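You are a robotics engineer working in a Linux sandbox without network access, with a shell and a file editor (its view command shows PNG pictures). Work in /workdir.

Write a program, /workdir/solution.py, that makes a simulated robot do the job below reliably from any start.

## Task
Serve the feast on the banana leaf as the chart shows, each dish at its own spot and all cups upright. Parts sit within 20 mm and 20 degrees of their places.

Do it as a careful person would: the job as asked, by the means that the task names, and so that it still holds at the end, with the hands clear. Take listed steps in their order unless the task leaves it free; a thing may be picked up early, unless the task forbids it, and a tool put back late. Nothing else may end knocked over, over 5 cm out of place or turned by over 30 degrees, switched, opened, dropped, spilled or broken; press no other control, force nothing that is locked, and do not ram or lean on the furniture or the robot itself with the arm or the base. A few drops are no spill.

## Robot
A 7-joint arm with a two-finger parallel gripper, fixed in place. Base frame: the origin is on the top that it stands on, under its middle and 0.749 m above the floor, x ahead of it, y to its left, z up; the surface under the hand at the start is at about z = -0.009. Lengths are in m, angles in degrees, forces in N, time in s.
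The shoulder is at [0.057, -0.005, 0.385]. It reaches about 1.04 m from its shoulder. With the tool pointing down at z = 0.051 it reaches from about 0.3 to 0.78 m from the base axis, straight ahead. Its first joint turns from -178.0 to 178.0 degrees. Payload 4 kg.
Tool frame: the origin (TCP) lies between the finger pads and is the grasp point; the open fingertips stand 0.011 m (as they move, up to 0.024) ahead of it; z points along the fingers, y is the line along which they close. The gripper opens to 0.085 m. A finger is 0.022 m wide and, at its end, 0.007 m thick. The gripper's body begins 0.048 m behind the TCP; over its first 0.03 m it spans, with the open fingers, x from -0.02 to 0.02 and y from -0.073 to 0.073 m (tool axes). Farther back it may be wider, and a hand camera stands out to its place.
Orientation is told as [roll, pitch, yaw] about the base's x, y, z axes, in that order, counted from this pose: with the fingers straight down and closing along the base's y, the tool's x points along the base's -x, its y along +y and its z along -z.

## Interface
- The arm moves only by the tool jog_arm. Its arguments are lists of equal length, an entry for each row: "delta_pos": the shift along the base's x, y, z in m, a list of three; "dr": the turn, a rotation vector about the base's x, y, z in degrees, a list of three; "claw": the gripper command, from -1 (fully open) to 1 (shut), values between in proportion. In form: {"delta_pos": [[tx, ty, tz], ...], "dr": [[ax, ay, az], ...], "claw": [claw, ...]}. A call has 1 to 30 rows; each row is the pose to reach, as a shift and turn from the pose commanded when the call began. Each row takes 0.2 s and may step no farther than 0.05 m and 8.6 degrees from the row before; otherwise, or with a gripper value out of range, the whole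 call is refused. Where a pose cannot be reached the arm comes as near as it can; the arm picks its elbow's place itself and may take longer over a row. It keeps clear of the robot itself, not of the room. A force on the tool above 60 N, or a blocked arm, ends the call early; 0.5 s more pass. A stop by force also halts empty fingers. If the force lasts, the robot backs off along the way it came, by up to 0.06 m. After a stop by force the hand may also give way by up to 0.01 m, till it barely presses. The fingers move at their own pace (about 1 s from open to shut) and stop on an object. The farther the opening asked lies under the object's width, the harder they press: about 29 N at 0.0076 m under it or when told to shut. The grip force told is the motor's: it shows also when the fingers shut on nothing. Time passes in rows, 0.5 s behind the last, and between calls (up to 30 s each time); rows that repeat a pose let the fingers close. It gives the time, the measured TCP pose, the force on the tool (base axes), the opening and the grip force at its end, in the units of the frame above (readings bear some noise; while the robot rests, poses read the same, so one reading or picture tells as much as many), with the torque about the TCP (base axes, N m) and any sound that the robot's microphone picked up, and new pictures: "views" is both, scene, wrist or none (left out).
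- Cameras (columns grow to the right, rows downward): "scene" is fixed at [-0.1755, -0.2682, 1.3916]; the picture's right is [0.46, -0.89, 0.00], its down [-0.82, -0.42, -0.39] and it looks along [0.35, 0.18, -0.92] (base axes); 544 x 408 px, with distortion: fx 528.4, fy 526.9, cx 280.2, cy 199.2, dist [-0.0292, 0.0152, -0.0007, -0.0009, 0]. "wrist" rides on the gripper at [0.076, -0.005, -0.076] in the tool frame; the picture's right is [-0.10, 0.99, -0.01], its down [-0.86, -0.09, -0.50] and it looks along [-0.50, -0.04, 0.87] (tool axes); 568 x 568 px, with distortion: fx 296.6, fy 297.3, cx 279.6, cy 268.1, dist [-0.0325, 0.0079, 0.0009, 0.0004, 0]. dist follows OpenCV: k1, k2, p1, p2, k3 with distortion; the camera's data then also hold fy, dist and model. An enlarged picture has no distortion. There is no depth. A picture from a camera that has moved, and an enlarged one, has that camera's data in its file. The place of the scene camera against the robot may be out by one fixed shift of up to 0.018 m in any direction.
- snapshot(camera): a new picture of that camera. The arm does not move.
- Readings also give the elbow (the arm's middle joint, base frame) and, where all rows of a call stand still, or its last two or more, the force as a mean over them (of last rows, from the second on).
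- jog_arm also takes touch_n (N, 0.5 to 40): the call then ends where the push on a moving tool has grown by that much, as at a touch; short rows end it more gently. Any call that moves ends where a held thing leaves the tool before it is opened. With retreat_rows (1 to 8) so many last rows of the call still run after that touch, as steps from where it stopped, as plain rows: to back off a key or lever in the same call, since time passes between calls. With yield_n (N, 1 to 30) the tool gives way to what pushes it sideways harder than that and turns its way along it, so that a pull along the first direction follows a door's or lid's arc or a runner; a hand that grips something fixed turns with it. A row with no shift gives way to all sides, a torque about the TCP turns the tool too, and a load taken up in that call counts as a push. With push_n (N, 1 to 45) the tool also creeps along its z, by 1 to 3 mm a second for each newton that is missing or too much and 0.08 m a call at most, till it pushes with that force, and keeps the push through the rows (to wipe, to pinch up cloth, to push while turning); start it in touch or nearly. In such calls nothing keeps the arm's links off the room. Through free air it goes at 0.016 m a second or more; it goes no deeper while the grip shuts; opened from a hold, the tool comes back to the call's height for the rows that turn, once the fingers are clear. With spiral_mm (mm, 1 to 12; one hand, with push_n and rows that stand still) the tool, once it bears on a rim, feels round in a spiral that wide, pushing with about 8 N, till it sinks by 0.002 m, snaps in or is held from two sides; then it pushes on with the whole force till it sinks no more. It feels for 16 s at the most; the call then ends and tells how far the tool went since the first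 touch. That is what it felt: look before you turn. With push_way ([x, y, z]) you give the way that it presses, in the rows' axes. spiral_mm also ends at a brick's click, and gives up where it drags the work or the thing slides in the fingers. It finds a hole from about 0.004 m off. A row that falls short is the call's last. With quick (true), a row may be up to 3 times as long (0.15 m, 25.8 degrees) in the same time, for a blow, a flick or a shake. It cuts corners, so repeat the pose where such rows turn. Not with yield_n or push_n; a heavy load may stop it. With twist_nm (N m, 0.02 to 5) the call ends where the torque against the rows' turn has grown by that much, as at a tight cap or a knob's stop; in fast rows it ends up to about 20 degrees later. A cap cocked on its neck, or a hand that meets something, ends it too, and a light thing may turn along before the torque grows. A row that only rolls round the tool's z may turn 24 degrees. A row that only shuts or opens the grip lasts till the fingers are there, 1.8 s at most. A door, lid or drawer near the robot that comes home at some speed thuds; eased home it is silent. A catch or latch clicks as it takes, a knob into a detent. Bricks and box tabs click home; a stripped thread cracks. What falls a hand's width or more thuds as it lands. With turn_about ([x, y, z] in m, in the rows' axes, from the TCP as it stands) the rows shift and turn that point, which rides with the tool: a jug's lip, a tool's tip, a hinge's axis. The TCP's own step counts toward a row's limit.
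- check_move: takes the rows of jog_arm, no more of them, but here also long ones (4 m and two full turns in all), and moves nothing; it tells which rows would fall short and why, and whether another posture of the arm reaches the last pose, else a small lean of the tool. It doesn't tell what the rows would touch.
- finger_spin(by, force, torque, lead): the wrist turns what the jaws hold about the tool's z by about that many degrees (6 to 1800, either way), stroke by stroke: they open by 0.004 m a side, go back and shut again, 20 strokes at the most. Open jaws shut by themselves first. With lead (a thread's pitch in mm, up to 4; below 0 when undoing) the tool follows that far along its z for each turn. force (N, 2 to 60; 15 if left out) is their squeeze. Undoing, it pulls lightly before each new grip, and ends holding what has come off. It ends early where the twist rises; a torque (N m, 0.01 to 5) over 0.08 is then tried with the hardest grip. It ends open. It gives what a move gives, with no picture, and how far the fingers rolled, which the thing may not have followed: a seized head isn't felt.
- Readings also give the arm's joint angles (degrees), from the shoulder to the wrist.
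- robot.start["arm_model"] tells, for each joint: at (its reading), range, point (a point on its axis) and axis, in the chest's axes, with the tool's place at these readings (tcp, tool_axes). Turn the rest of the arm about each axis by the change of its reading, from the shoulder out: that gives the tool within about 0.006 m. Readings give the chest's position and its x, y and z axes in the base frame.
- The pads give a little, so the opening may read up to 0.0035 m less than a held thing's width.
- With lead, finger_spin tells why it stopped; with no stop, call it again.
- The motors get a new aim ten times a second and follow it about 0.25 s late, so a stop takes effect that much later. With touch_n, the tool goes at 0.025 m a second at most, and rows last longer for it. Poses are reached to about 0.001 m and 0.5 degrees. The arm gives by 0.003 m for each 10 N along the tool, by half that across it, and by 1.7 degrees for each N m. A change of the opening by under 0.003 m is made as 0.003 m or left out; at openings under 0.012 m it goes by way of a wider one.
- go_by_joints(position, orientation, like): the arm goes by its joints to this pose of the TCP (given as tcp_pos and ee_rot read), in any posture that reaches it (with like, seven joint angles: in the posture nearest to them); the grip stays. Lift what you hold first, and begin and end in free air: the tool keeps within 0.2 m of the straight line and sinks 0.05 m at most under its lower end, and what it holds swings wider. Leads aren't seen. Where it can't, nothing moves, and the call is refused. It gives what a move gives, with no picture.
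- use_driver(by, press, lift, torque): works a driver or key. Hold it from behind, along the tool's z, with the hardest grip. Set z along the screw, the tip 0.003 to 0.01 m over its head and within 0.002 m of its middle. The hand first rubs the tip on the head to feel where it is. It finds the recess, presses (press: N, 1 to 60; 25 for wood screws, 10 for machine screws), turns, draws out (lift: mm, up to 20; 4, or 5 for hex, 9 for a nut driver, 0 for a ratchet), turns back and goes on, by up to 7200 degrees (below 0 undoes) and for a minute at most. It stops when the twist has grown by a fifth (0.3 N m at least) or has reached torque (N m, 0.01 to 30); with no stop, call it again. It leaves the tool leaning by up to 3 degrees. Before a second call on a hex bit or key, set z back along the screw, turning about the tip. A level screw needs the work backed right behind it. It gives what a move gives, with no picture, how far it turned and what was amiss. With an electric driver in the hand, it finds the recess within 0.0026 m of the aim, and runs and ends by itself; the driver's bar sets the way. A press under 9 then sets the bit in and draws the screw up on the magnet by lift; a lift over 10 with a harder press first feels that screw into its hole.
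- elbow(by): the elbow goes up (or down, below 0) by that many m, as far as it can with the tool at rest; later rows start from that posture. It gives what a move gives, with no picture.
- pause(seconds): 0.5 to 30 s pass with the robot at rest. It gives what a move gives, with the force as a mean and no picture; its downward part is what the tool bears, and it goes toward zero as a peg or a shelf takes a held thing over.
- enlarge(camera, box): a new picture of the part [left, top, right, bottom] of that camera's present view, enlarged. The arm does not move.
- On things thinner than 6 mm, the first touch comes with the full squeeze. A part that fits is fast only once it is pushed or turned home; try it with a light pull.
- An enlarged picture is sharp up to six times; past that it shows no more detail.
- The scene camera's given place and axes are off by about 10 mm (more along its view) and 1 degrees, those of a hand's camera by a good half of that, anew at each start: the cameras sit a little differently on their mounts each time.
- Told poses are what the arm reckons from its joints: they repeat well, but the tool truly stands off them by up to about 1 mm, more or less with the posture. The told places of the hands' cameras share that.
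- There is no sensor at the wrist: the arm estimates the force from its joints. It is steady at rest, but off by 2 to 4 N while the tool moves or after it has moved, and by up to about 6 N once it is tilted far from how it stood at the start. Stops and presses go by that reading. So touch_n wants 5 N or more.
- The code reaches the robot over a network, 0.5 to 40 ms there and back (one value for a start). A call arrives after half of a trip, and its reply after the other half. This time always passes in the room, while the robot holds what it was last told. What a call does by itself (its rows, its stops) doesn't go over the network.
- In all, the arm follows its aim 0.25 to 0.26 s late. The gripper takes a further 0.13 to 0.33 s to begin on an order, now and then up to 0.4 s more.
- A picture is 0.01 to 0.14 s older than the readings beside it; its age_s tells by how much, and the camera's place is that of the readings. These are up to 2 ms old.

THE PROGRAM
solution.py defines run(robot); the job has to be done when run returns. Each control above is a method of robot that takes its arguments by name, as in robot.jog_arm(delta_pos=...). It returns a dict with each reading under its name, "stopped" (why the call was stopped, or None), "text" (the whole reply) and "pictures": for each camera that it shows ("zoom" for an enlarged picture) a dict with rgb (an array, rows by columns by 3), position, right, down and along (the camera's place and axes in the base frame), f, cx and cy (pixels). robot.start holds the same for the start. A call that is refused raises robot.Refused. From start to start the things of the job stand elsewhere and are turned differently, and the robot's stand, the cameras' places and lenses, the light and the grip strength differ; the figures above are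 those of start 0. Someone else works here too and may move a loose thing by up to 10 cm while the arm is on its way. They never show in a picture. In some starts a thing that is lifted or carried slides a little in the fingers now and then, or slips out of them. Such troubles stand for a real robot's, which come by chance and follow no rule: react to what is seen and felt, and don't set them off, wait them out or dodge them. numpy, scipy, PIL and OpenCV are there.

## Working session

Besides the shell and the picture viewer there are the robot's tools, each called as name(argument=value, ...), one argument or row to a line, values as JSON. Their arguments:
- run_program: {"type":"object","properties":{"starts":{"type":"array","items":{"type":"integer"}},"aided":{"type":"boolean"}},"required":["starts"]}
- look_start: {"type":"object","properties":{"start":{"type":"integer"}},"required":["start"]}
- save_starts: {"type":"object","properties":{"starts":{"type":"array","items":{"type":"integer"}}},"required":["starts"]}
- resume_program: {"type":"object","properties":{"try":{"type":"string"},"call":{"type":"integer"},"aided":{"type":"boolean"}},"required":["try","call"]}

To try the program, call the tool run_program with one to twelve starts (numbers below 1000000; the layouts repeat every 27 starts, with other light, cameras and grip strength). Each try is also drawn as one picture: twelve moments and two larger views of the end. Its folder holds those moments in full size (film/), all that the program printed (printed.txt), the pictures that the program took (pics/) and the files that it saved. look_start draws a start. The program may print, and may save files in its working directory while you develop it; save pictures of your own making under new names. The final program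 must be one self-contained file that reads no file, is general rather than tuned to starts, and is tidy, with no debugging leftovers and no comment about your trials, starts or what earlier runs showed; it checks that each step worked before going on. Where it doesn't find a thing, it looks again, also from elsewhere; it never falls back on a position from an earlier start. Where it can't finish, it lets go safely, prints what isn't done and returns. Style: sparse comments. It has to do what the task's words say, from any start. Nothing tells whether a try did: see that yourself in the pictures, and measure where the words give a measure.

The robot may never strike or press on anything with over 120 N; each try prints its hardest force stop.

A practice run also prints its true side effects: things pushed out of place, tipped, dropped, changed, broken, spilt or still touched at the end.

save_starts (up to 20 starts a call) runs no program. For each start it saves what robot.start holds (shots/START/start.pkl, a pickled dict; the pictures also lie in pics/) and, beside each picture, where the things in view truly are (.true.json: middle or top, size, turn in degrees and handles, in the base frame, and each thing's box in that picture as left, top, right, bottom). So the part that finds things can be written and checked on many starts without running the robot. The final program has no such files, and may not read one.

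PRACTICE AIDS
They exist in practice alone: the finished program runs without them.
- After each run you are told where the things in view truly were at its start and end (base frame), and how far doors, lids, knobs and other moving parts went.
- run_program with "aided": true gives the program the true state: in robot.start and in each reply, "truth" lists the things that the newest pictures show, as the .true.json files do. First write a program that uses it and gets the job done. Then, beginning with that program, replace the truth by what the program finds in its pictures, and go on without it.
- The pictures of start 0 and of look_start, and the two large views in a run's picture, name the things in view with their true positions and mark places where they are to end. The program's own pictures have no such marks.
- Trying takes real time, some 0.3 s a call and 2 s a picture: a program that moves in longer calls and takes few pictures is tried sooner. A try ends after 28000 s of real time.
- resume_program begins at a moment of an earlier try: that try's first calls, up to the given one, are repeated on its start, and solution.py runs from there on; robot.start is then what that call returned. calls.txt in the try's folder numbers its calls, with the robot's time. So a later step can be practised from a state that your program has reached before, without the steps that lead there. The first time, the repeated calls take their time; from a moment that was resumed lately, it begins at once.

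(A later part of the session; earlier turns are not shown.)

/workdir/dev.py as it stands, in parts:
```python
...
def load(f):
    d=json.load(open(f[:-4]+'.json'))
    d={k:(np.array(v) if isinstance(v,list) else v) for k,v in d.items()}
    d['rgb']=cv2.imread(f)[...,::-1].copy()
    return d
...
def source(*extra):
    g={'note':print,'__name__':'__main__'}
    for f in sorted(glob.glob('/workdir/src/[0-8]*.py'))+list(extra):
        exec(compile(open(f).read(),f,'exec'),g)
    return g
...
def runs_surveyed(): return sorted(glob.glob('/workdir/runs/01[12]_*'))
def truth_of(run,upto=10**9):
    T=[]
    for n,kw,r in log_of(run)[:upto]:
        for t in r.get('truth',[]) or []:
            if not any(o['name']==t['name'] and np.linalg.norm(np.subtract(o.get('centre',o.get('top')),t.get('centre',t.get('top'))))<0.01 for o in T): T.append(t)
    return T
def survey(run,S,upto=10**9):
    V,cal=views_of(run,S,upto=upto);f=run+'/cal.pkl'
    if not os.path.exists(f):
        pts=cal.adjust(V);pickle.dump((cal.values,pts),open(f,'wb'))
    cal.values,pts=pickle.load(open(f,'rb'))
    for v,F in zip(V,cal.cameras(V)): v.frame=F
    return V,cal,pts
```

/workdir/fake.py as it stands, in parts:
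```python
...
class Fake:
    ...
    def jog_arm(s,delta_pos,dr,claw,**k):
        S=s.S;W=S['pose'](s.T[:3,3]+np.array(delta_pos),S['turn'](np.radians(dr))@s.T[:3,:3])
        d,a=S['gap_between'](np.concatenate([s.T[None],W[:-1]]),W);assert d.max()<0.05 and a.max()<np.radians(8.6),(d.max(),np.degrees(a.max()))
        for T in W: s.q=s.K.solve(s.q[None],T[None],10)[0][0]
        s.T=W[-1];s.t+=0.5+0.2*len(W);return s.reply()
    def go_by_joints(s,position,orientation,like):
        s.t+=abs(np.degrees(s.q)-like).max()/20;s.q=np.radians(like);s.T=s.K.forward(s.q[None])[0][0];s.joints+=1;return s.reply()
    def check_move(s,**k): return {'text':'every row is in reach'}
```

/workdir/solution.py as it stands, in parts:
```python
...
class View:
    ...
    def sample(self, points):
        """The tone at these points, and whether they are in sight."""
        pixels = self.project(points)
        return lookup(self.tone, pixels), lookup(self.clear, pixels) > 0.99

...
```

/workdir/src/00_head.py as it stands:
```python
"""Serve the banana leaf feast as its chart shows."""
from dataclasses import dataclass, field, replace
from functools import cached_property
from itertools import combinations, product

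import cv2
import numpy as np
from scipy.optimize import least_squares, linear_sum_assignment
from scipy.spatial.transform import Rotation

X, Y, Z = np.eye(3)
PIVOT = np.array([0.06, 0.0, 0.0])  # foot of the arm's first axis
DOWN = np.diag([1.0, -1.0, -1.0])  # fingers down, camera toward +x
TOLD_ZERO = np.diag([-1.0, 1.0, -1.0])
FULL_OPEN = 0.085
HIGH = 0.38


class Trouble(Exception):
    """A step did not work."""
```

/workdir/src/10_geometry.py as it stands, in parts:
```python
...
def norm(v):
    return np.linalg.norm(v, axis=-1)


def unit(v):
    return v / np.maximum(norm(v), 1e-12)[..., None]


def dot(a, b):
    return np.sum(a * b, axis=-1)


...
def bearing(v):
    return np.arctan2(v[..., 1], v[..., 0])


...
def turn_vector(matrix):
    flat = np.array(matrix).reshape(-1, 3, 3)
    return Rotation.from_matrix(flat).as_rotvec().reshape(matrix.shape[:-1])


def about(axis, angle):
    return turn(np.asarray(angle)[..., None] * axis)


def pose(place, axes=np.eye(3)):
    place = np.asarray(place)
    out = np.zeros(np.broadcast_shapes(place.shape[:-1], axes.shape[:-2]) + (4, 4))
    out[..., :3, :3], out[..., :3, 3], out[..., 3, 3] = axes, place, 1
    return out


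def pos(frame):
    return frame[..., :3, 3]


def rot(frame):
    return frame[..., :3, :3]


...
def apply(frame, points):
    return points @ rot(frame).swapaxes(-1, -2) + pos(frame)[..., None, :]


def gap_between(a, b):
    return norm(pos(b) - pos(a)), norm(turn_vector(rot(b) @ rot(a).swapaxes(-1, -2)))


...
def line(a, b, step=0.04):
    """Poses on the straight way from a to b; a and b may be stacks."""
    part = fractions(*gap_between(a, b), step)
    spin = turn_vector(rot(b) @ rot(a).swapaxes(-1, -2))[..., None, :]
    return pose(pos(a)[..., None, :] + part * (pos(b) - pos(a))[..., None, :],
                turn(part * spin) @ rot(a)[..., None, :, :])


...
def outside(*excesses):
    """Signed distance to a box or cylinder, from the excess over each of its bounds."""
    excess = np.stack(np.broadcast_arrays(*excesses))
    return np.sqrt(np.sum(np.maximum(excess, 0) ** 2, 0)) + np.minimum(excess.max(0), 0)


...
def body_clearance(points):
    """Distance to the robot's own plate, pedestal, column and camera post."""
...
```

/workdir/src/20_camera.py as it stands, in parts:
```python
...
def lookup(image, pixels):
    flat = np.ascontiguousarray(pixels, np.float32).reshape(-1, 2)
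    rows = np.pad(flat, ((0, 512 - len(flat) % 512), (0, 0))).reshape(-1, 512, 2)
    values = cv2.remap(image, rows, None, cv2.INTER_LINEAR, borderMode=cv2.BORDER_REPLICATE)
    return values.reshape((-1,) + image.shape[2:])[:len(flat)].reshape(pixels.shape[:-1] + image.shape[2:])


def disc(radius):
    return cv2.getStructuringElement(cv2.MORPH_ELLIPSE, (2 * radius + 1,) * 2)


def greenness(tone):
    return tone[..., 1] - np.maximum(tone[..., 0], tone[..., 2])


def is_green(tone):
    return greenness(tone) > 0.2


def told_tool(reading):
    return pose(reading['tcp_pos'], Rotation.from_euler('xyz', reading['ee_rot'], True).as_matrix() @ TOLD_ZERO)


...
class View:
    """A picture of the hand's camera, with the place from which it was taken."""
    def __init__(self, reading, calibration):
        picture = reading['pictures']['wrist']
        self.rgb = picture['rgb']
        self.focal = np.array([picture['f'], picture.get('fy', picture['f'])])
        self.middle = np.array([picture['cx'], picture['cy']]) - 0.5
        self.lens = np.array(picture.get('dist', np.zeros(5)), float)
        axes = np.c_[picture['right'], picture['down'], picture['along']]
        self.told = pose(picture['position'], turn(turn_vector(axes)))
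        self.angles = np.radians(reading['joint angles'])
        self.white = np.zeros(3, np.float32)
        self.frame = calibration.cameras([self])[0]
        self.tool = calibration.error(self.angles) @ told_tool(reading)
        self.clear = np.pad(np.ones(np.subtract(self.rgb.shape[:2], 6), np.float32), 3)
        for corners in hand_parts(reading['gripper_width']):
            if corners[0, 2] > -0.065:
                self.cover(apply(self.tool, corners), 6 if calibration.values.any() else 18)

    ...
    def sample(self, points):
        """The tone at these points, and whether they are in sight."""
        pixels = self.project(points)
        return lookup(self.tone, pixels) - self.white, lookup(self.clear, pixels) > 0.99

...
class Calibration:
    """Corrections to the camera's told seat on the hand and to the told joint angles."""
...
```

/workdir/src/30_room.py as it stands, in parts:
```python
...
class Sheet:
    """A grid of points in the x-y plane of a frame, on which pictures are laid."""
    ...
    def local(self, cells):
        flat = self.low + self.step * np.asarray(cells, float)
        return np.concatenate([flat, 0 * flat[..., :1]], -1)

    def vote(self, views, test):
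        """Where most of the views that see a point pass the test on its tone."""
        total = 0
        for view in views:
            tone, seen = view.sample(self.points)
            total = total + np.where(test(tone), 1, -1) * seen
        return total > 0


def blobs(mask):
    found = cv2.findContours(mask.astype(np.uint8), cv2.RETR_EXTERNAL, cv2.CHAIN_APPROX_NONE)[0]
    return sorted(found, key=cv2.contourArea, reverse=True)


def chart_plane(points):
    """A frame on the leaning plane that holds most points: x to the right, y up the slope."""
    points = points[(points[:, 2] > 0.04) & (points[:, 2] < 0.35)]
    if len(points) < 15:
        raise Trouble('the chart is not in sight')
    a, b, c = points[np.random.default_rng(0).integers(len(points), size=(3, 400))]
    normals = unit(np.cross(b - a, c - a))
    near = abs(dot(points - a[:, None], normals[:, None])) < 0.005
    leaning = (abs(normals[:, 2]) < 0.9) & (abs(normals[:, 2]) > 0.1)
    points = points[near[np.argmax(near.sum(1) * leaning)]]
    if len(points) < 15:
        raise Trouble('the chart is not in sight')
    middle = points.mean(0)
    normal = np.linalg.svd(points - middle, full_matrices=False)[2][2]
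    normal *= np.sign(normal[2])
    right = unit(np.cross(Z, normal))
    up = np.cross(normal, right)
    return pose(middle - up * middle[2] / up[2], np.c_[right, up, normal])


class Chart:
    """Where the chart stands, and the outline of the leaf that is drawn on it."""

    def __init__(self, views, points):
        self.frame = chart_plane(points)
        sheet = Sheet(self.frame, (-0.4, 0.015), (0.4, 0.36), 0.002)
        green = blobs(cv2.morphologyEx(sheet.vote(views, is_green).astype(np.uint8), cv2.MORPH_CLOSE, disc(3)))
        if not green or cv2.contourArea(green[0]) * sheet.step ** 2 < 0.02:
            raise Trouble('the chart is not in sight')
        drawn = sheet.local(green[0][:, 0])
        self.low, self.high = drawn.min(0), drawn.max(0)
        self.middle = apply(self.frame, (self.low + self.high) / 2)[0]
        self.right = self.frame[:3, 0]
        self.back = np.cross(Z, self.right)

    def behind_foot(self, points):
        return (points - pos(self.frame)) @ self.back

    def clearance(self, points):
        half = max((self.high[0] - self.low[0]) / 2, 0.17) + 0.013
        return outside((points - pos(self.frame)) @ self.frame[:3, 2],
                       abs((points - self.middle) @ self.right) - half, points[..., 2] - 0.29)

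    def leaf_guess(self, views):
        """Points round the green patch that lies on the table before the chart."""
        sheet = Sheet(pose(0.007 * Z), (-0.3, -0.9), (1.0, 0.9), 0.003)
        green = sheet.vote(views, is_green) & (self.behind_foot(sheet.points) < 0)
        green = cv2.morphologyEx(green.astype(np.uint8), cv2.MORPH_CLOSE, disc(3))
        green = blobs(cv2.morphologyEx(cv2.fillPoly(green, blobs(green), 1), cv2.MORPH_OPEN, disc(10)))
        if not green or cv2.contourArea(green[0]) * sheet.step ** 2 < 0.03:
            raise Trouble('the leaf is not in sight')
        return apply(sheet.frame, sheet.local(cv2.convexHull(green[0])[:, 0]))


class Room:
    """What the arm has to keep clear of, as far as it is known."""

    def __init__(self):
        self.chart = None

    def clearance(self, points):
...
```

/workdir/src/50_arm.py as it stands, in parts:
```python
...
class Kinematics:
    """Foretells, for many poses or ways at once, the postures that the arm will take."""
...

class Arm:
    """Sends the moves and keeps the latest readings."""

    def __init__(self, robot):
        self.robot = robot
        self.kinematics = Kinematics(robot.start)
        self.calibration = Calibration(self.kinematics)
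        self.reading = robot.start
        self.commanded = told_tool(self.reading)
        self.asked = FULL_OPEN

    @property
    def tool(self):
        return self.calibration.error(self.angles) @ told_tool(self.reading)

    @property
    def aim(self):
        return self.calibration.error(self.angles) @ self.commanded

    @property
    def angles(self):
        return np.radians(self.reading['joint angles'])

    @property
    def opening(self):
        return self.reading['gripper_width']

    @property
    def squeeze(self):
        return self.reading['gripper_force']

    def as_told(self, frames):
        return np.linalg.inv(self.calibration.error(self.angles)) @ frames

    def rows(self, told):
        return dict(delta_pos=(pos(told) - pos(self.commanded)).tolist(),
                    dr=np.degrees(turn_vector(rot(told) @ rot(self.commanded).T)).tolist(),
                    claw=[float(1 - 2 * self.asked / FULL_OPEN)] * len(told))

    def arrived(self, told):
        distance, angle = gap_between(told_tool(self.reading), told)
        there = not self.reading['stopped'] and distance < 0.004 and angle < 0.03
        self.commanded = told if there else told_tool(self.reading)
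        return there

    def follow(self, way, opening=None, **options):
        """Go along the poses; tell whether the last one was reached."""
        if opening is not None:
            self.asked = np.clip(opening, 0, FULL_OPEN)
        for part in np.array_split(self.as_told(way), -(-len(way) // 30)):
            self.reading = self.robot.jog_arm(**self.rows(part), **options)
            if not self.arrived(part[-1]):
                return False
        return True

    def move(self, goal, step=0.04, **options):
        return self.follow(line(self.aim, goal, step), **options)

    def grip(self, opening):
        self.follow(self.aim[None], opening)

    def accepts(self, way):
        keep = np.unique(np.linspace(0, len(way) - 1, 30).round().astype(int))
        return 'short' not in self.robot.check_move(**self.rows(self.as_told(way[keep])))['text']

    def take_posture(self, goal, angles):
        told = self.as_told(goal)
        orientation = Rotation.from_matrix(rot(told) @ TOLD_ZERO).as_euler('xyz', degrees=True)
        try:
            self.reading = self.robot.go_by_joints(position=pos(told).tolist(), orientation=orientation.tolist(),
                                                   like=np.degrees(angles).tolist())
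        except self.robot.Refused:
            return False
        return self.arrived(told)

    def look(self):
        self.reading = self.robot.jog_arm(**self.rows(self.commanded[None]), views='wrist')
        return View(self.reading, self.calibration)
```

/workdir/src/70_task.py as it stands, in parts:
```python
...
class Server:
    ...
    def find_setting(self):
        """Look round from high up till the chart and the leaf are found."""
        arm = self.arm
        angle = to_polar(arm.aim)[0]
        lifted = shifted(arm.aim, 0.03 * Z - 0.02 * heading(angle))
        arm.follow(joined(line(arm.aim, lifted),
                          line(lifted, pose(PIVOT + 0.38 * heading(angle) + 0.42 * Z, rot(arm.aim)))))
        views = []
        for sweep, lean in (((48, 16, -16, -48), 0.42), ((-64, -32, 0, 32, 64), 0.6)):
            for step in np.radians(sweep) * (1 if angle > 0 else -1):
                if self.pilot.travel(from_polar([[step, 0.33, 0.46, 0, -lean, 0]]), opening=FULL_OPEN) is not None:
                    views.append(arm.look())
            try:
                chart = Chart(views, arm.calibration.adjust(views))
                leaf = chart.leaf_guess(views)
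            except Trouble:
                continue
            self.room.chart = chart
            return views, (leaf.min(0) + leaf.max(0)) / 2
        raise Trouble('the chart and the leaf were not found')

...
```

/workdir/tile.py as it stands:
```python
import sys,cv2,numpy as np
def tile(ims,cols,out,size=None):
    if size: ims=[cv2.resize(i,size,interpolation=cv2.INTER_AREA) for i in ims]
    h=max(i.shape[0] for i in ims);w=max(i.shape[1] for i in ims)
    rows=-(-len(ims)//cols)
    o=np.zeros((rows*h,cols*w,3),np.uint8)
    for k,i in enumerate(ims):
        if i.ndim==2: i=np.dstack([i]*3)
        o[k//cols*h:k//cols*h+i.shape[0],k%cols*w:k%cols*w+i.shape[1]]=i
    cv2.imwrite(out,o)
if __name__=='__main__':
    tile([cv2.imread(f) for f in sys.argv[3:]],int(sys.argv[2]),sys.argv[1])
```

```bash
cd /workdir && python3 - <<'E'
s=open('src/50_arm.py').read()
a=s.index('class Arm:')
s=s[:a]+'''class Arm:
    """Sends the moves and keeps the latest readings."""

    def __init__(self, robot):
        self.robot = robot
        self.kinematics = Kinematics(robot.start)
        self.calibration = Calibration(self.kinematics)
        self.reading = robot.start
        self.aim = self.tool
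        self.asked = FULL_OPEN

    @property
    def tool(self):
        return told_tool(self.reading)

    @property
    def angles(self):
        return np.radians(self.reading['joint angles'])

    @property
    def opening(self):
        return self.reading['gripper_width']

    @property
    def squeeze(self):
        return self.reading['gripper_force']

    def rows(self, way):
        return dict(delta_pos=(pos(way) - pos(self.aim)).tolist(),
                    dr=np.degrees(turn_vector(rot(way) @ rot(self.aim).T)).tolist(),
                    claw=[float(1 - 2 * self.asked / FULL_OPEN)] * len(way))

    def arrived(self, goal):
        distance, angle = gap_between(self.tool, goal)
        there = not self.reading['stopped'] and distance < 0.004 and angle < 0.03
        self.aim = goal if there else self.tool
        return there

    def follow(self, way, opening=None, **options):
        """Go along the poses; tell whether the last one was reached."""
        if opening is not None:
            self.asked = np.clip(opening, 0, FULL_OPEN)
        for part in np.array_split(way, -(-len(way) // 30)):
            self.reading = self.robot.jog_arm(**self.rows(part), **options)
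            if not self.arrived(part[-1]):
                return False
        return True

    def move(self, goal, step=0.04, **options):
        return self.follow(line(self.aim, goal, step), **options)

    def grip(self, opening):
        self.follow(self.aim[None], opening)

    def accepts(self, way):
        keep = np.unique(np.linspace(0, len(way) - 1, 30).round().astype(int))
        return 'short' not in self.robot.check_move(**self.rows(way[keep]))['text']

    def take_posture(self, goal, angles):
        told = Rotation.from_matrix(rot(goal) @ TOLD_ZERO).as_euler('xyz', degrees=True)
        try:
            self.reading = self.robot.go_by_joints(position=pos(goal).tolist(), orientation=told.tolist(),
                                                   like=np.degrees(angles).tolist())
        except self.robot.Refused:
            return False
        return self.arrived(goal)

    def look(self):
        self.reading = self.robot.jog_arm(**self.rows(self.aim[None]), views='wrist')
        return View(self.reading, self.calibration)


'''
open('src/50_arm.py','w').write(s)
s=open('src/70_task.py').read()
s=s.replace("((48, 16, -16, -48), 0.42), ((-64, -32, 0, 32, 64), 0.6)","((50, 30, 10, -10, -30, -50), 0.42), ((-60, -40, -20, 0, 20, 40, 60), 0.6)")
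open('src/70_task.py','w').write(s)

s=open('src/30_room.py').read()
s=s.replace('''        return total > 0
''','''        return total > 0

    def tones(self, view):
        tone, seen = view.sample(self.points)
        return np.ma.masked_array(tone, np.repeat(~seen[..., None], 3, -1))

    def blend(self, views):
        """One picture of the sheet, mostly from the views that show each point sharpest."""
        total, weights = 0, 1e-12
        for view in views:
            tone, seen = view.sample(self.points)
            sight = view.eye - self.points
            weight = (seen * np.maximum(sight @ self.frame[:3, 2], 0) / dot(sight, sight))[..., None] ** 6
            total, weights = total + weight * tone, weights + weight
        return (total / weights).astype(np.float32)
''')
open('src/30_room.py','w').write(s)
E
cat > tmp/b.py <<'E'
import sys;sys.path.insert(0,'/workdir')
from dev import *
import time
S=source();globals().update({k:v for k,v in S.items() if k[0]!='_'})
ims=[];F=[]
for run in runs_surveyed():
    V,cal,pts=survey(run,S);ch=Chart(V,pts);leaf=ch.leaf_guess(V);mid=(leaf.min(0)+leaf.max(0))/2
    sh=Sheet(pose(mid,np.c_[ch.right,ch.back,Z]),(-0.6,-0.35),(0.6,0.4),0.0025)
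    T=np.ma.stack([sh.tones(v) for v in V]);off=np.zeros((len(V),3))
    for _ in range(3):
        mos=np.ma.median(T[:,::4,::4]-off[:,None,None],0);off=np.ma.median((T[:,::4,::4]-mos).reshape(len(V),-1,3),1).filled(0)
    for v,o in zip(V,off): v.white=o.astype(np.float32)
    s2=Sheet(ch.frame,ch.low[:2]-0.01,ch.high[:2]+0.01,0.0008);tone=s2.blend(V)
    out=cv2.convexHull(blobs(cv2.morphologyEx(is_green(tone).astype(np.uint8),cv2.MORPH_CLOSE,disc(6)))[0]);inside=cv2.fillConvexPoly(np.zeros(tone.shape[:2],np.uint8),out,1)
    white=np.median(tone[cv2.dilate(inside,disc(3))==0],0);tone-=white
    g=greenness(tone);m=((g<0.6*np.median(g[inside>0]))&(cv2.erode(inside,disc(4))>0)).astype(np.uint8)
    m=cv2.morphologyEx(cv2.fillPoly(m,blobs(m),1),cv2.MORPH_OPEN,disc(4));f=[]
    for b in blobs(m):
        k=cv2.fillPoly(np.zeros_like(m),[b],1);c=s2.local(np.argwhere(k)[:,::-1]).mean(0);Lg=np.ptp(out[:,0,0])*s2.step
        f.append([*((c-s2.local((out[:,0].min(0)+out[:,0].max(0))/2))[:2]/Lg*430),np.sqrt(k.sum()/np.pi)*s2.step/Lg*430,*np.median(tone[cv2.erode(k,disc(5))>0],0)])
    f=np.array(f);print(run[-3:],len(f),np.exp(white).round(),np.median(g[inside>0]).round(2),np.std(off-off.mean(1,keepdims=True)).round(3),off.mean(1).std().round(2))
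    if len(f)==18:
        if F: f=f[linear_sum_assignment(norm(F[0][:,None,:2]-f[None,:,:2]))[1]]
        F.append(f)
    mos=np.ma.median(T-off[:,None,None],0).filled(0)-white
    ims.append(np.clip(np.exp(mos)*235-12,0,255).astype(np.uint8)[::-1,:,::-1])
F=np.array(F);print(np.c_[F.mean(0),F.std(0)].round(2))
tile(ims,4,'tmp/t.png')
E
python3 tmp/b.py
```

```text
217 18 [223. 239. 249.] 0.47 0.002 0.04
229 18 [171. 180. 180.] 0.53 0.003 0.04
230 18 [223. 227. 233.] 0.4 0.002 0.03
236 18 [200. 207. 218.] 0.54 0.003 0.05
222 18 [204. 207. 223.] 0.4 0.003 0.05
223 18 [189. 198. 205.] 0.44 0.003 0.03
225 18 [168. 169. 180.] 0.54 0.003 0.07
227 18 [209. 225. 218.] 0.58 0.003 0.04
231 18 [228. 250. 253.] 0.52 0.003 0.05
233 18 [175. 166. 179.] 0.44 0.003 0.04
239 18 [193. 207. 207.] 0.48 0.003 0.04
240 18 [181. 199. 221.] 0.57 0.004 0.04
241 18 [168. 195. 210.] 0.44 0.003 0.03
242 18 [197. 196. 224.] 0.45 0.003 0.04
[[-104.47  -77.9    30.32   -0.02   -0.15   -0.63    0.43    0.43    0.26    0.04    0.04    0.06]
 [ -33.53  -59.94   29.24   -0.05   -0.12   -0.16    0.31    0.41    0.26    0.04    0.04    0.04]
 [  36.16  -59.89   29.18   -0.04   -0.1    -0.15    0.27    0.41    0.31    0.03    0.03    0.03]
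 [ 110.82   23.57   27.15   -1.12   -0.79   -1.11    0.35    0.22    0.28    0.03    0.03    0.05]
 [  45.16   91.48   27.14   -0.06   -0.96   -0.44    0.31    0.37    0.22    0.06    0.06    0.06]
 [ 176.95   23.49   27.11   -0.07   -0.59   -1.23    0.5     0.29    0.35    0.05    0.04    0.12]
 [ -20.6    91.52   27.08    0.1     0.1     0.11    0.3     0.37    0.25    0.04    0.04    0.04]
 [ 110.93   91.54   27.      0.03    0.02   -0.1     0.36    0.39    0.24    0.04    0.04    0.03]
 [ 176.95   91.57   26.91   -0.     -0.1    -0.99    0.49    0.41    0.23    0.05    0.05    0.09]
 [ 110.94  -84.71   25.03    0.     -0.03   -0.06    0.33    0.45    0.25    0.04    0.04    0.04]
 [ 176.81  -84.72   24.89   -0.65   -0.99   -1.19    0.39    0.44    0.23    0.06    0.04    0.06]
 [-162.11  -39.3    25.17    0.02   -0.08   -1.07    0.52    0.61    0.33    0.04    0.04    0.14]
 [  11.3    18.6    21.55   -0.79   -1.09   -1.21    0.26    0.32    0.15    0.05    0.03    0.02]
 [ -82.53   91.57   20.01   -0.15   -1.03   -1.06    0.37    0.41    0.18    0.06    0.06    0.09]
 [-138.42   71.64   20.     -0.93   -1.1    -1.09    0.45    0.39    0.22    0.06    0.07    0.08]
 [ -82.5    33.76   19.86   -0.08   -0.21   -1.18    0.35    0.32    0.14    0.04    0.04    0.1 ]
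 [-178.25   29.8    12.51   -0.09   -0.32   -0.77    0.53    0.4     0.26    0.04    0.03    0.05]
 [-133.3    17.75   12.43   -0.11   -0.36   -0.8     0.45    0.51    0.32    0.05    0.05    0.06]]
```

View /workdir/tmp/t.png

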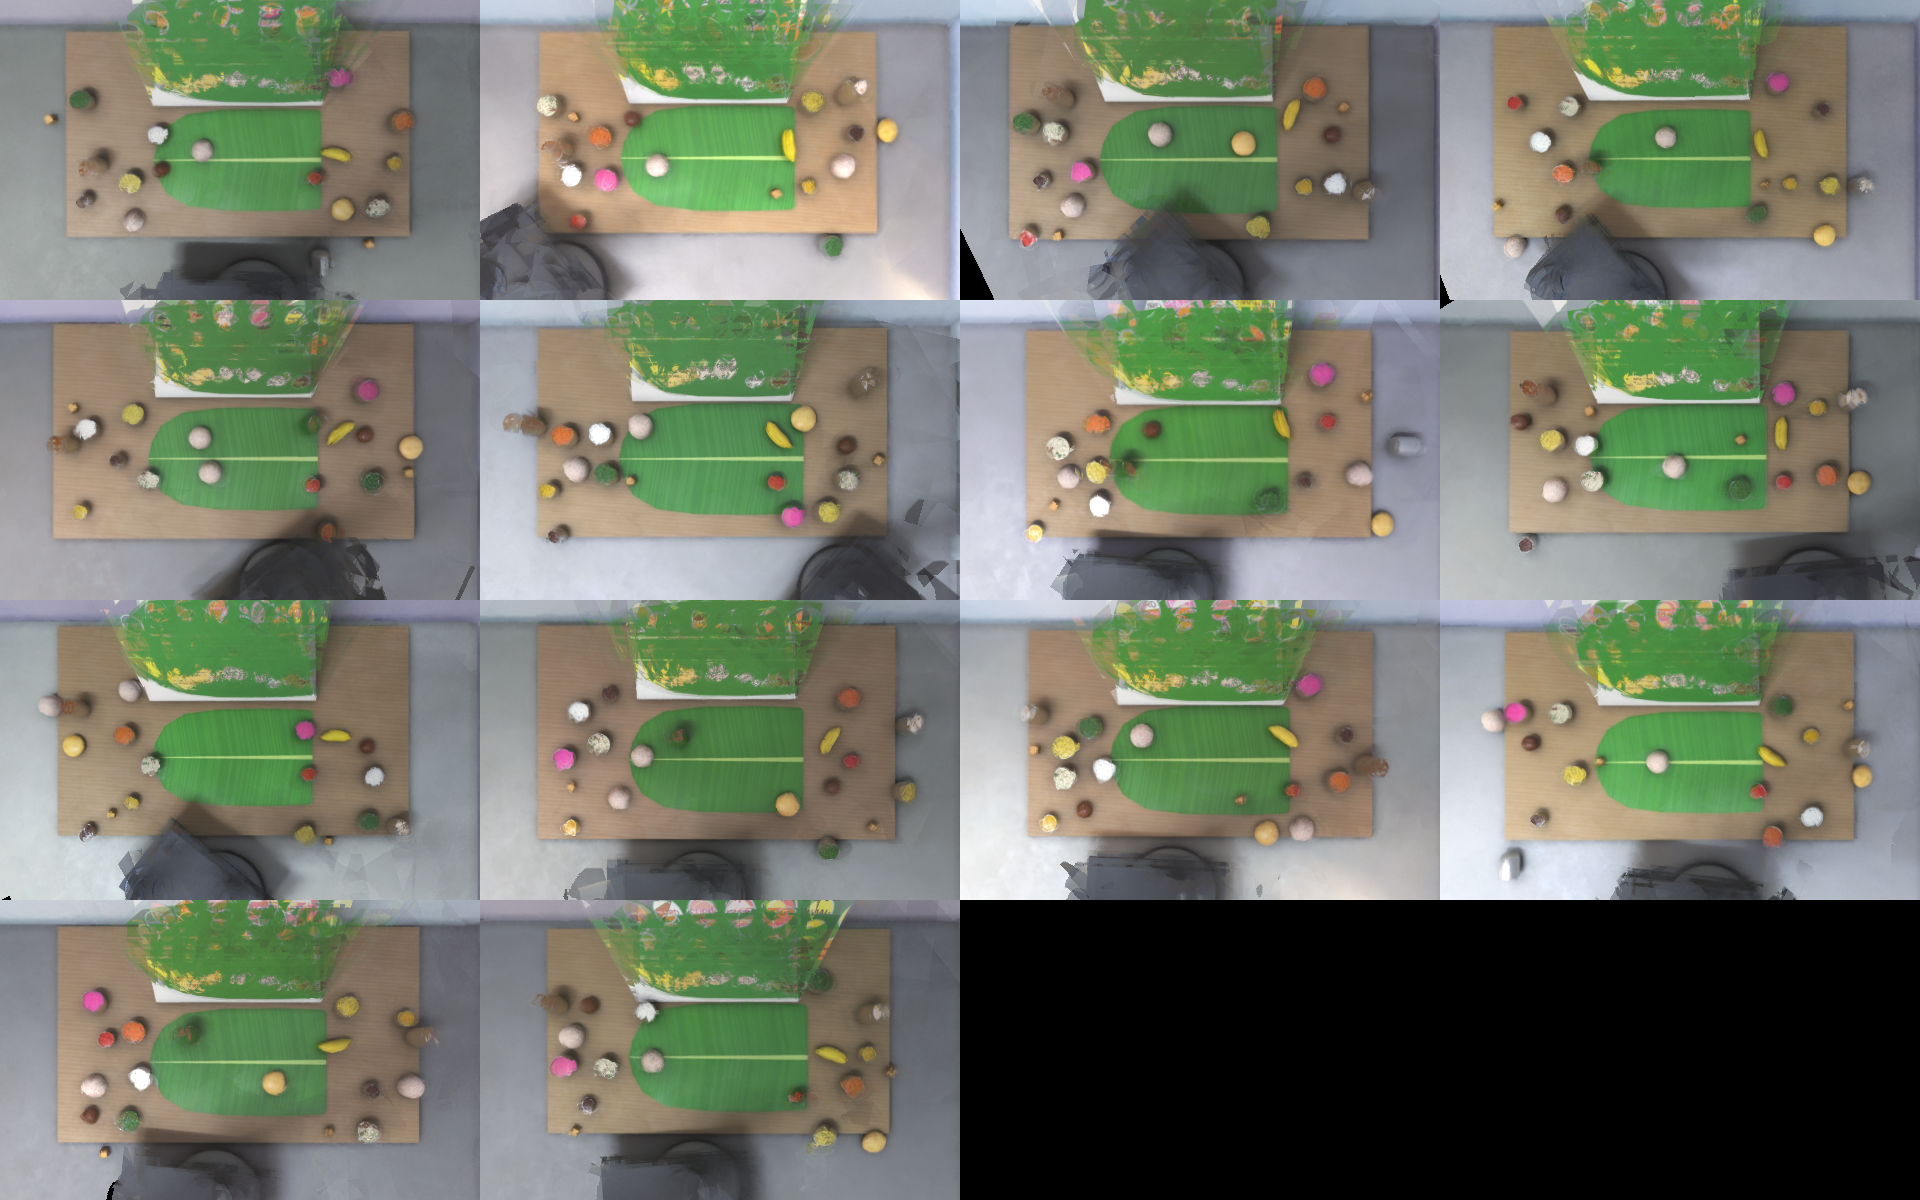

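```bash
cd /workdir && python3 - <<'E'
s=open('src/20_camera.py').read()
s=s.replace("        self.white = np.zeros(3, np.float32)\n","").replace("lookup(self.tone, pixels) - self.white,","lookup(self.tone, pixels),")
open('src/20_camera.py','w').write(s)
s=open('src/30_room.py').read()
a=s.index('    def tones(self');b=s.index('    def blend(')
s=s[:a]+s[b:]
s=s.replace('''def chart_plane(''','''def solid(mask, close, trim):
    """The blobs of a mask once gaps are closed, holes filled and thin parts cut off."""
    mask = cv2.morphologyEx(mask.astype(np.uint8), cv2.MORPH_CLOSE, disc(close))
    return blobs(cv2.morphologyEx(cv2.fillPoly(mask, blobs(mask), 1), cv2.MORPH_OPEN, disc(trim)))


def filled(blob, like):
    return cv2.fillPoly(np.zeros(like.shape[:2], np.uint8), [blob], 1)


def round_hull(flat, count, carried):
    """Evenly spaced points round the hull of flat points: what they carry, and outward normals."""
    order = cv2.convexHull(flat.astype(np.float32), returnPoints=False)[:, 0]
    order = np.r_[order, order[0]]
    sides = np.diff(flat[order], axis=0)
    run = np.r_[0, np.cumsum(norm(sides))]
    stations = np.linspace(0, run[-1], 2 * count + 1)
    values = np.stack([np.interp(stations, run, column) for column in np.c_[flat, carried][order].T], -1)
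    along = unit(np.diff(values[::2, :2], axis=0))
    return values[1::2, 2:], along[:, ::-1] * (1, -1)


def chart_plane(''')
a=s.index('class Chart:')
s=s[:a]+'''class Chart:
    """Where the chart stands, and what is drawn on it."""

    def __init__(self, views, points):
        self.frame = chart_plane(points)
        sheet = Sheet(self.frame, (-0.4, 0.015), (0.4, 0.36), 0.002)
        green = solid(sheet.vote(views, is_green), 3, 3)
        if not green or cv2.contourArea(green[0]) * sheet.step ** 2 < 0.02:
            raise Trouble('the chart is not in sight')
        drawn = sheet.local(green[0][:, 0])
        self.low, self.high = drawn.min(0), drawn.max(0)
        self.middle = apply(self.frame, (self.low + self.high) / 2)[0]
        self.right = self.frame[:3, 0]
        self.back = np.cross(Z, self.right)

    def behind_foot(self, points):
        return (points - pos(self.frame)) @ self.back

    def clearance(self, points):
        half = max((self.high[0] - self.low[0]) / 2, 0.17) + 0.011
        return outside((points - pos(self.frame)) @ self.frame[:3, 2],
                       abs((points - self.middle) @ self.right) - half, points[..., 2] - 0.285)

    def leaf_guess(self, views):
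        """The middle and length of the green patch that lies before the chart."""
        sheet = Sheet(pose(0.007 * Z), (-0.3, -0.9), (1.0, 0.9), 0.003)
        green = solid(sheet.vote(views, is_green) & (self.behind_foot(sheet.points) < 0), 3, 10)
        if not green or cv2.contourArea(green[0]) * sheet.step ** 2 < 0.03:
            raise Trouble('the leaf is not in sight')
        axes = np.c_[self.right, self.back, Z]
        patch = apply(sheet.frame, sheet.local(green[0][:, 0])) @ axes
        return axes @ (patch.min(0) + patch.max(0)) / 2, np.ptp(patch[:, 0])

    def read(self, views):
        """The paper's tone, the drawn leaf's outline and the icons, scaled to a leaf of usual length."""
        sheet = Sheet(self.frame, self.low - 0.01, self.high + 0.01, 0.0008)
        tone = sheet.blend(views)
        hull = cv2.convexHull(solid(is_green(tone), 6, 3)[0])
        leaf = filled(hull, tone)
        white = np.median(tone[cv2.dilate(leaf, disc(3)) == 0], 0)
        tone -= white
        middle = (hull.min(0) + hull.max(0)) / 2
        step = LEAF_LENGTH / np.ptp(hull[..., 0])
        green = greenness(tone)
        icons = []
        for blob in solid((green < 0.6 * np.median(green[leaf > 0])) * cv2.erode(leaf, disc(4)), 0, 4):
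            mask = filled(blob, tone)
            cells = (np.argwhere(mask)[:, ::-1] - middle) * step
            core = cv2.erode(mask, disc(5)) > 0
            if core.any():
                icons.append(Icon(pose(np.r_[cells.mean(0), 0], about(Z, pointing(cells))),
                                  step * np.sqrt(len(cells) / np.pi), np.median(tone[core], 0)))
        return white, (hull[:, 0] - middle) * step, icons


@dataclass
class Icon:
    frame: np.ndarray
    radius: float
    tone: np.ndarray


def pointing(cells):
    """The way of a long patch that has its bulge on the right, or of a square patch's sides."""
    spots = (cells - cells.mean(0)) @ (1, 1j)
    stretch = np.mean(spots ** 2)
    if abs(stretch) < 0.4 * np.mean(abs(spots) ** 2):
        return np.angle(-np.mean(spots ** 4)) / 4
    angle = np.angle(stretch) / 2
    spots = spots * np.exp(-1j * angle)
    return angle + np.pi * (np.mean(spots.real ** 2 * spots.imag) < 0)


def fit_leaf(views, outline, middle, angle, scale):
    """Lay the drawn outline on the real leaf's edge; give the leaf's frame and scale."""
    def placed(x):
        return x[:3] + x[4] * points @ about(Z, x[3]).T

    def misfit(x):
        edge = eyes + rays * ((x[2] - eyes[:, 2]) / rays[:, 2])[:, None]
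        return dot(edge - placed(x)[which], outward[which]) / 0.001

    points, normals = (np.pad(part, ((0, 0), (0, 1))) for part in round_hull(outline, 120, outline))
    x = np.r_[middle, angle, scale]
    for reach in (0.03, 0.015, 0.008, 0.006):
        outward, offsets, found = normals @ about(Z, x[3]).T, np.linspace(-reach, reach, 41), []
        probes = placed(x)[:, None] + offsets[:, None] * outward[:, None]
        for view in views:
            tone, seen = view.sample(probes)
            drop = greenness(tone)[:, :-6] - greenness(tone)[:, 6:]
            found += [(k, view.eye, probes[k, drop[k].argmax() + 3] - view.eye)
                      for k in np.flatnonzero(seen.all(1) & is_green(tone[:, 0]) & (drop.max(1) > 0.1))]
        if len(found) < 60:
            raise Trouble('the edge of the leaf is not in sight')
        which, eyes, rays = map(np.array, zip(*found))
        x = least_squares(misfit, x, loss='cauchy', f_scale=reach / 0.006).x
    return pose(x[:3], about(Z, x[3])), x[4]


class Room:
    """The fixed things round the work, as far as they are known."""

    def __init__(self):
        self.chart = self.leaf = None

    def measure(self, views, outline):
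        """Find the leaf, and the board's edges where the wood's warm colour ends."""
        middle, length = self.chart.leaf_guess(views)
        self.leaf, self.scale = fit_leaf(views, outline, middle, bearing(self.chart.right), length / LEAF_LENGTH)
        self.level = pos(self.leaf)[2]
        self.outline = (outline * self.scale).astype(np.float32)
        self.board = []
        for angle, first, span in ((np.pi, 0.25, 0.13), (0, 0.25, 0.13), (-np.pi / 2, 0.14, 0.4)):
            sheet = Sheet(self.leaf @ pose(-LEAF_THICK * Z, about(Z, angle)),
                          (first, -span), (first + 0.3, span), 0.002)
            warmth = np.median(sheet.blend(views) @ (1, 0, -1), 0)
            self.board.append(first + sheet.step * (np.argmax(warmth[:-2] - warmth[2:]) + 1))

    def on_leaf(self, points):
        return (points - pos(self.leaf)) @ rot(self.leaf)

    def off_board(self, points):
        """How far the points lie out beyond the board's edge."""
        u, v, _ = np.moveaxis(self.on_leaf(points), -1, 0)
        left, right, near = self.board
        return outside(-u - left, u - right, -v - near)

    def ground(self, point):
        if cv2.pointPolygonTest(self.outline, self.on_leaf(point)[:2].tolist(), False) > 0:
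            return self.level
        return self.level - LEAF_THICK - BOARD_THICK * (self.off_board(point) > 0)

    def ground_clearance(self, points):
        over = points[..., 2] - self.level
        return np.minimum(outside(over, self.off_board(points)), over + LEAF_THICK + BOARD_THICK)

    def clearance(self, points):
        """Distance to the chart and to the wall behind it."""
        if not self.chart:
            return points[..., 2] - 0.1
        return np.minimum(self.chart.clearance(points), 0.17 - self.chart.behind_foot(points))

    def stray(self, points):
        """How far the points are out beyond the ends of the work, where a wall may stand."""
        if not self.chart:
            return 0 * points[..., 0]
        return np.maximum(0, abs((points - self.chart.middle) @ self.chart.right) - 0.52)

    def hides(self, eye, points):
        ray = points + np.linspace(0, 0.9, 25)[:, None, None] ** 1.5 * (eye - points)
        return np.minimum(self.chart.clearance(ray), body_clearance(ray)).min(0) < 0


'''
open('src/30_room.py','w').write(s)
s=open('src/00_head.py').read()
s=s.replace("HIGH = 0.38\n","HIGH = 0.38\nLEAF_LENGTH, LEAF_THICK, BOARD_THICK = 0.43, 0.002, 0.012\n")
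open('src/00_head.py','w').write(s)
s=open('dev.py').read()
s+='''def setting(run,S,upto=10**9):
    V,cal,pts=survey(run,S,upto);room=S['Room']();room.chart=S['Chart'](V,pts);f=run+'/room.pkl'
    if not os.path.exists(f):
        white,outline,icons=room.chart.read(V);room.measure(V,outline)
        pickle.dump((white,[vars(i) for i in icons],{k:v for k,v in vars(room).items() if k!='chart'}),open(f,'wb'))
    white,ic,d=pickle.load(open(f,'rb'));vars(room).update(d)
    return V,cal,room,white,[S['Icon'](**i) for i in ic]
'''
open('dev.py','w').write(s)
E
cat > tmp/b.py <<'E'
import sys;sys.path.insert(0,'/workdir')
from dev import *
import time
S=source();globals().update({k:v for k,v in S.items() if k[0]!='_'})
A=[]
for run in runs_surveyed():
    t0=time.time();V,cal,room,white,icons=setting(run,S);T=truth_of(run)
    g=lambda n:([np.array(t['size'])[[0,2]]/room.scale*1000 for t in T if n in t['name']]+[[np.nan]*2])[0]
    dz=[t['foot_top_z'][0]-room.ground(np.array(t['centre'])) for t in T if t['tilt']==0 and 'leaf' not in t['name']]
    A.append(np.r_[g('curd'),g('ginger'),g('milk'),g('mound'),g('papp'),g('fritter'),g('chunk'),g('small banana')])
    print(run[-3:],len(icons),pos(room.leaf),np.degrees(bearing(room.leaf[:3,0])).round(1),round(room.scale*0.43,4),np.round(room.board,3),np.median(dz).round(4),A[-1][[0,6]].round(1),np.degrees([bearing(i.frame[:3,0]) for i in icons if i.frame[0,3]<-0.13 and i.frame[1,3]<0.05]).round(),round(time.time()-t0,1))
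print(np.nanmean(A,0).round(1))
E
python3 tmp/b.py
```

```text
217 18 [0.3627 0.0474 0.0106] -88.5 0.4172 [0.428 0.43  0.192] 0.0004 [50.5 55.7] [120.   0.  -1.] 1.0
229 18 [0.4958 0.0053 0.0038] -40.7 0.4372 [0.424 0.426 0.19 ] 0.0002 [50.2 56.1] [120.  -0.   0.] 1.0
230 18 [0.2097 0.2487 0.0044] -44.3 0.444 [0.45  0.452 0.202] 0.0006 [50.4 56.2] [120.  -0.  -0.] 1.0
236 18 [0.3211 0.1797 0.0118] -41.2 0.4022 [0.438 0.442 0.196] 0.0002 [50.2 55.6] [120.   1.   1.] 1.3
222 18 [ 0.3342 -0.1072  0.0058] -129.4 0.4229 [0.452 0.454 0.202] 0.0002 [50.8 55.9] [120.   1.   0.] 1.0
223 18 [ 0.4689 -0.0484  0.0045] -141.1 0.463 [0.438 0.442 0.196] 0.0015 [50.2 55.7] [120.  -0.   0.] 0.9
225 18 [ 0.3425 -0.0503  0.0119] -85.3 0.4457 [0.43  0.432 0.192] 0.0001 [50.2 56. ] [120.  -3.   0.] 1.0
227 18 [0.3766 0.3082 0.003 ] -95.4 0.4412 [0.426 0.428 0.19 ] -0.0 [50.7 55.6] [120.   0.   0.] 1.1
231 18 [0.2963 0.1894 0.0069] -51.4 0.3986 [0.438 0.442 0.196] 0.0001 [50.7 56.1] [120.   1.  -0.] 1.4
233 18 [ 0.3457 -0.0383  0.0112] -89.8 0.4338 [0.446 0.448 0.198] -0.0002 [50.6 55.5] [120.  -0.  -0.] 1.0
239 18 [ 0.3374 -0.0571  0.0079] -87.3 0.4478 [0.43  0.432 0.192] 0.0001 [50.9 55.7] [120.  -1.  -1.] 1.0
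240 18 [0.36   0.1123 0.0035] -83.5 0.4232 [0.438 0.44  0.196] 0.0005 [49.8 55.9] [120.   1.   1.] 1.0
241 18 [ 0.338  -0.0246  0.01  ] -84.0 0.4424 [0.45  0.454 0.202] -0.001 [50.5 55.4] [120.   1.  -0.] 1.0
242 18 [ 0.3182 -0.0827  0.0125] -94.6 0.446 [0.426 0.43  0.19 ] -0.0005 [50.1 55.9] [120.   0.  -1.] 1.0
[50.4 29.8 36.6 23.9 46.6 55.8 55.8 36.7 57.7 19.  39.7 27.9 19.8 17.9 79.2 26.6]
```

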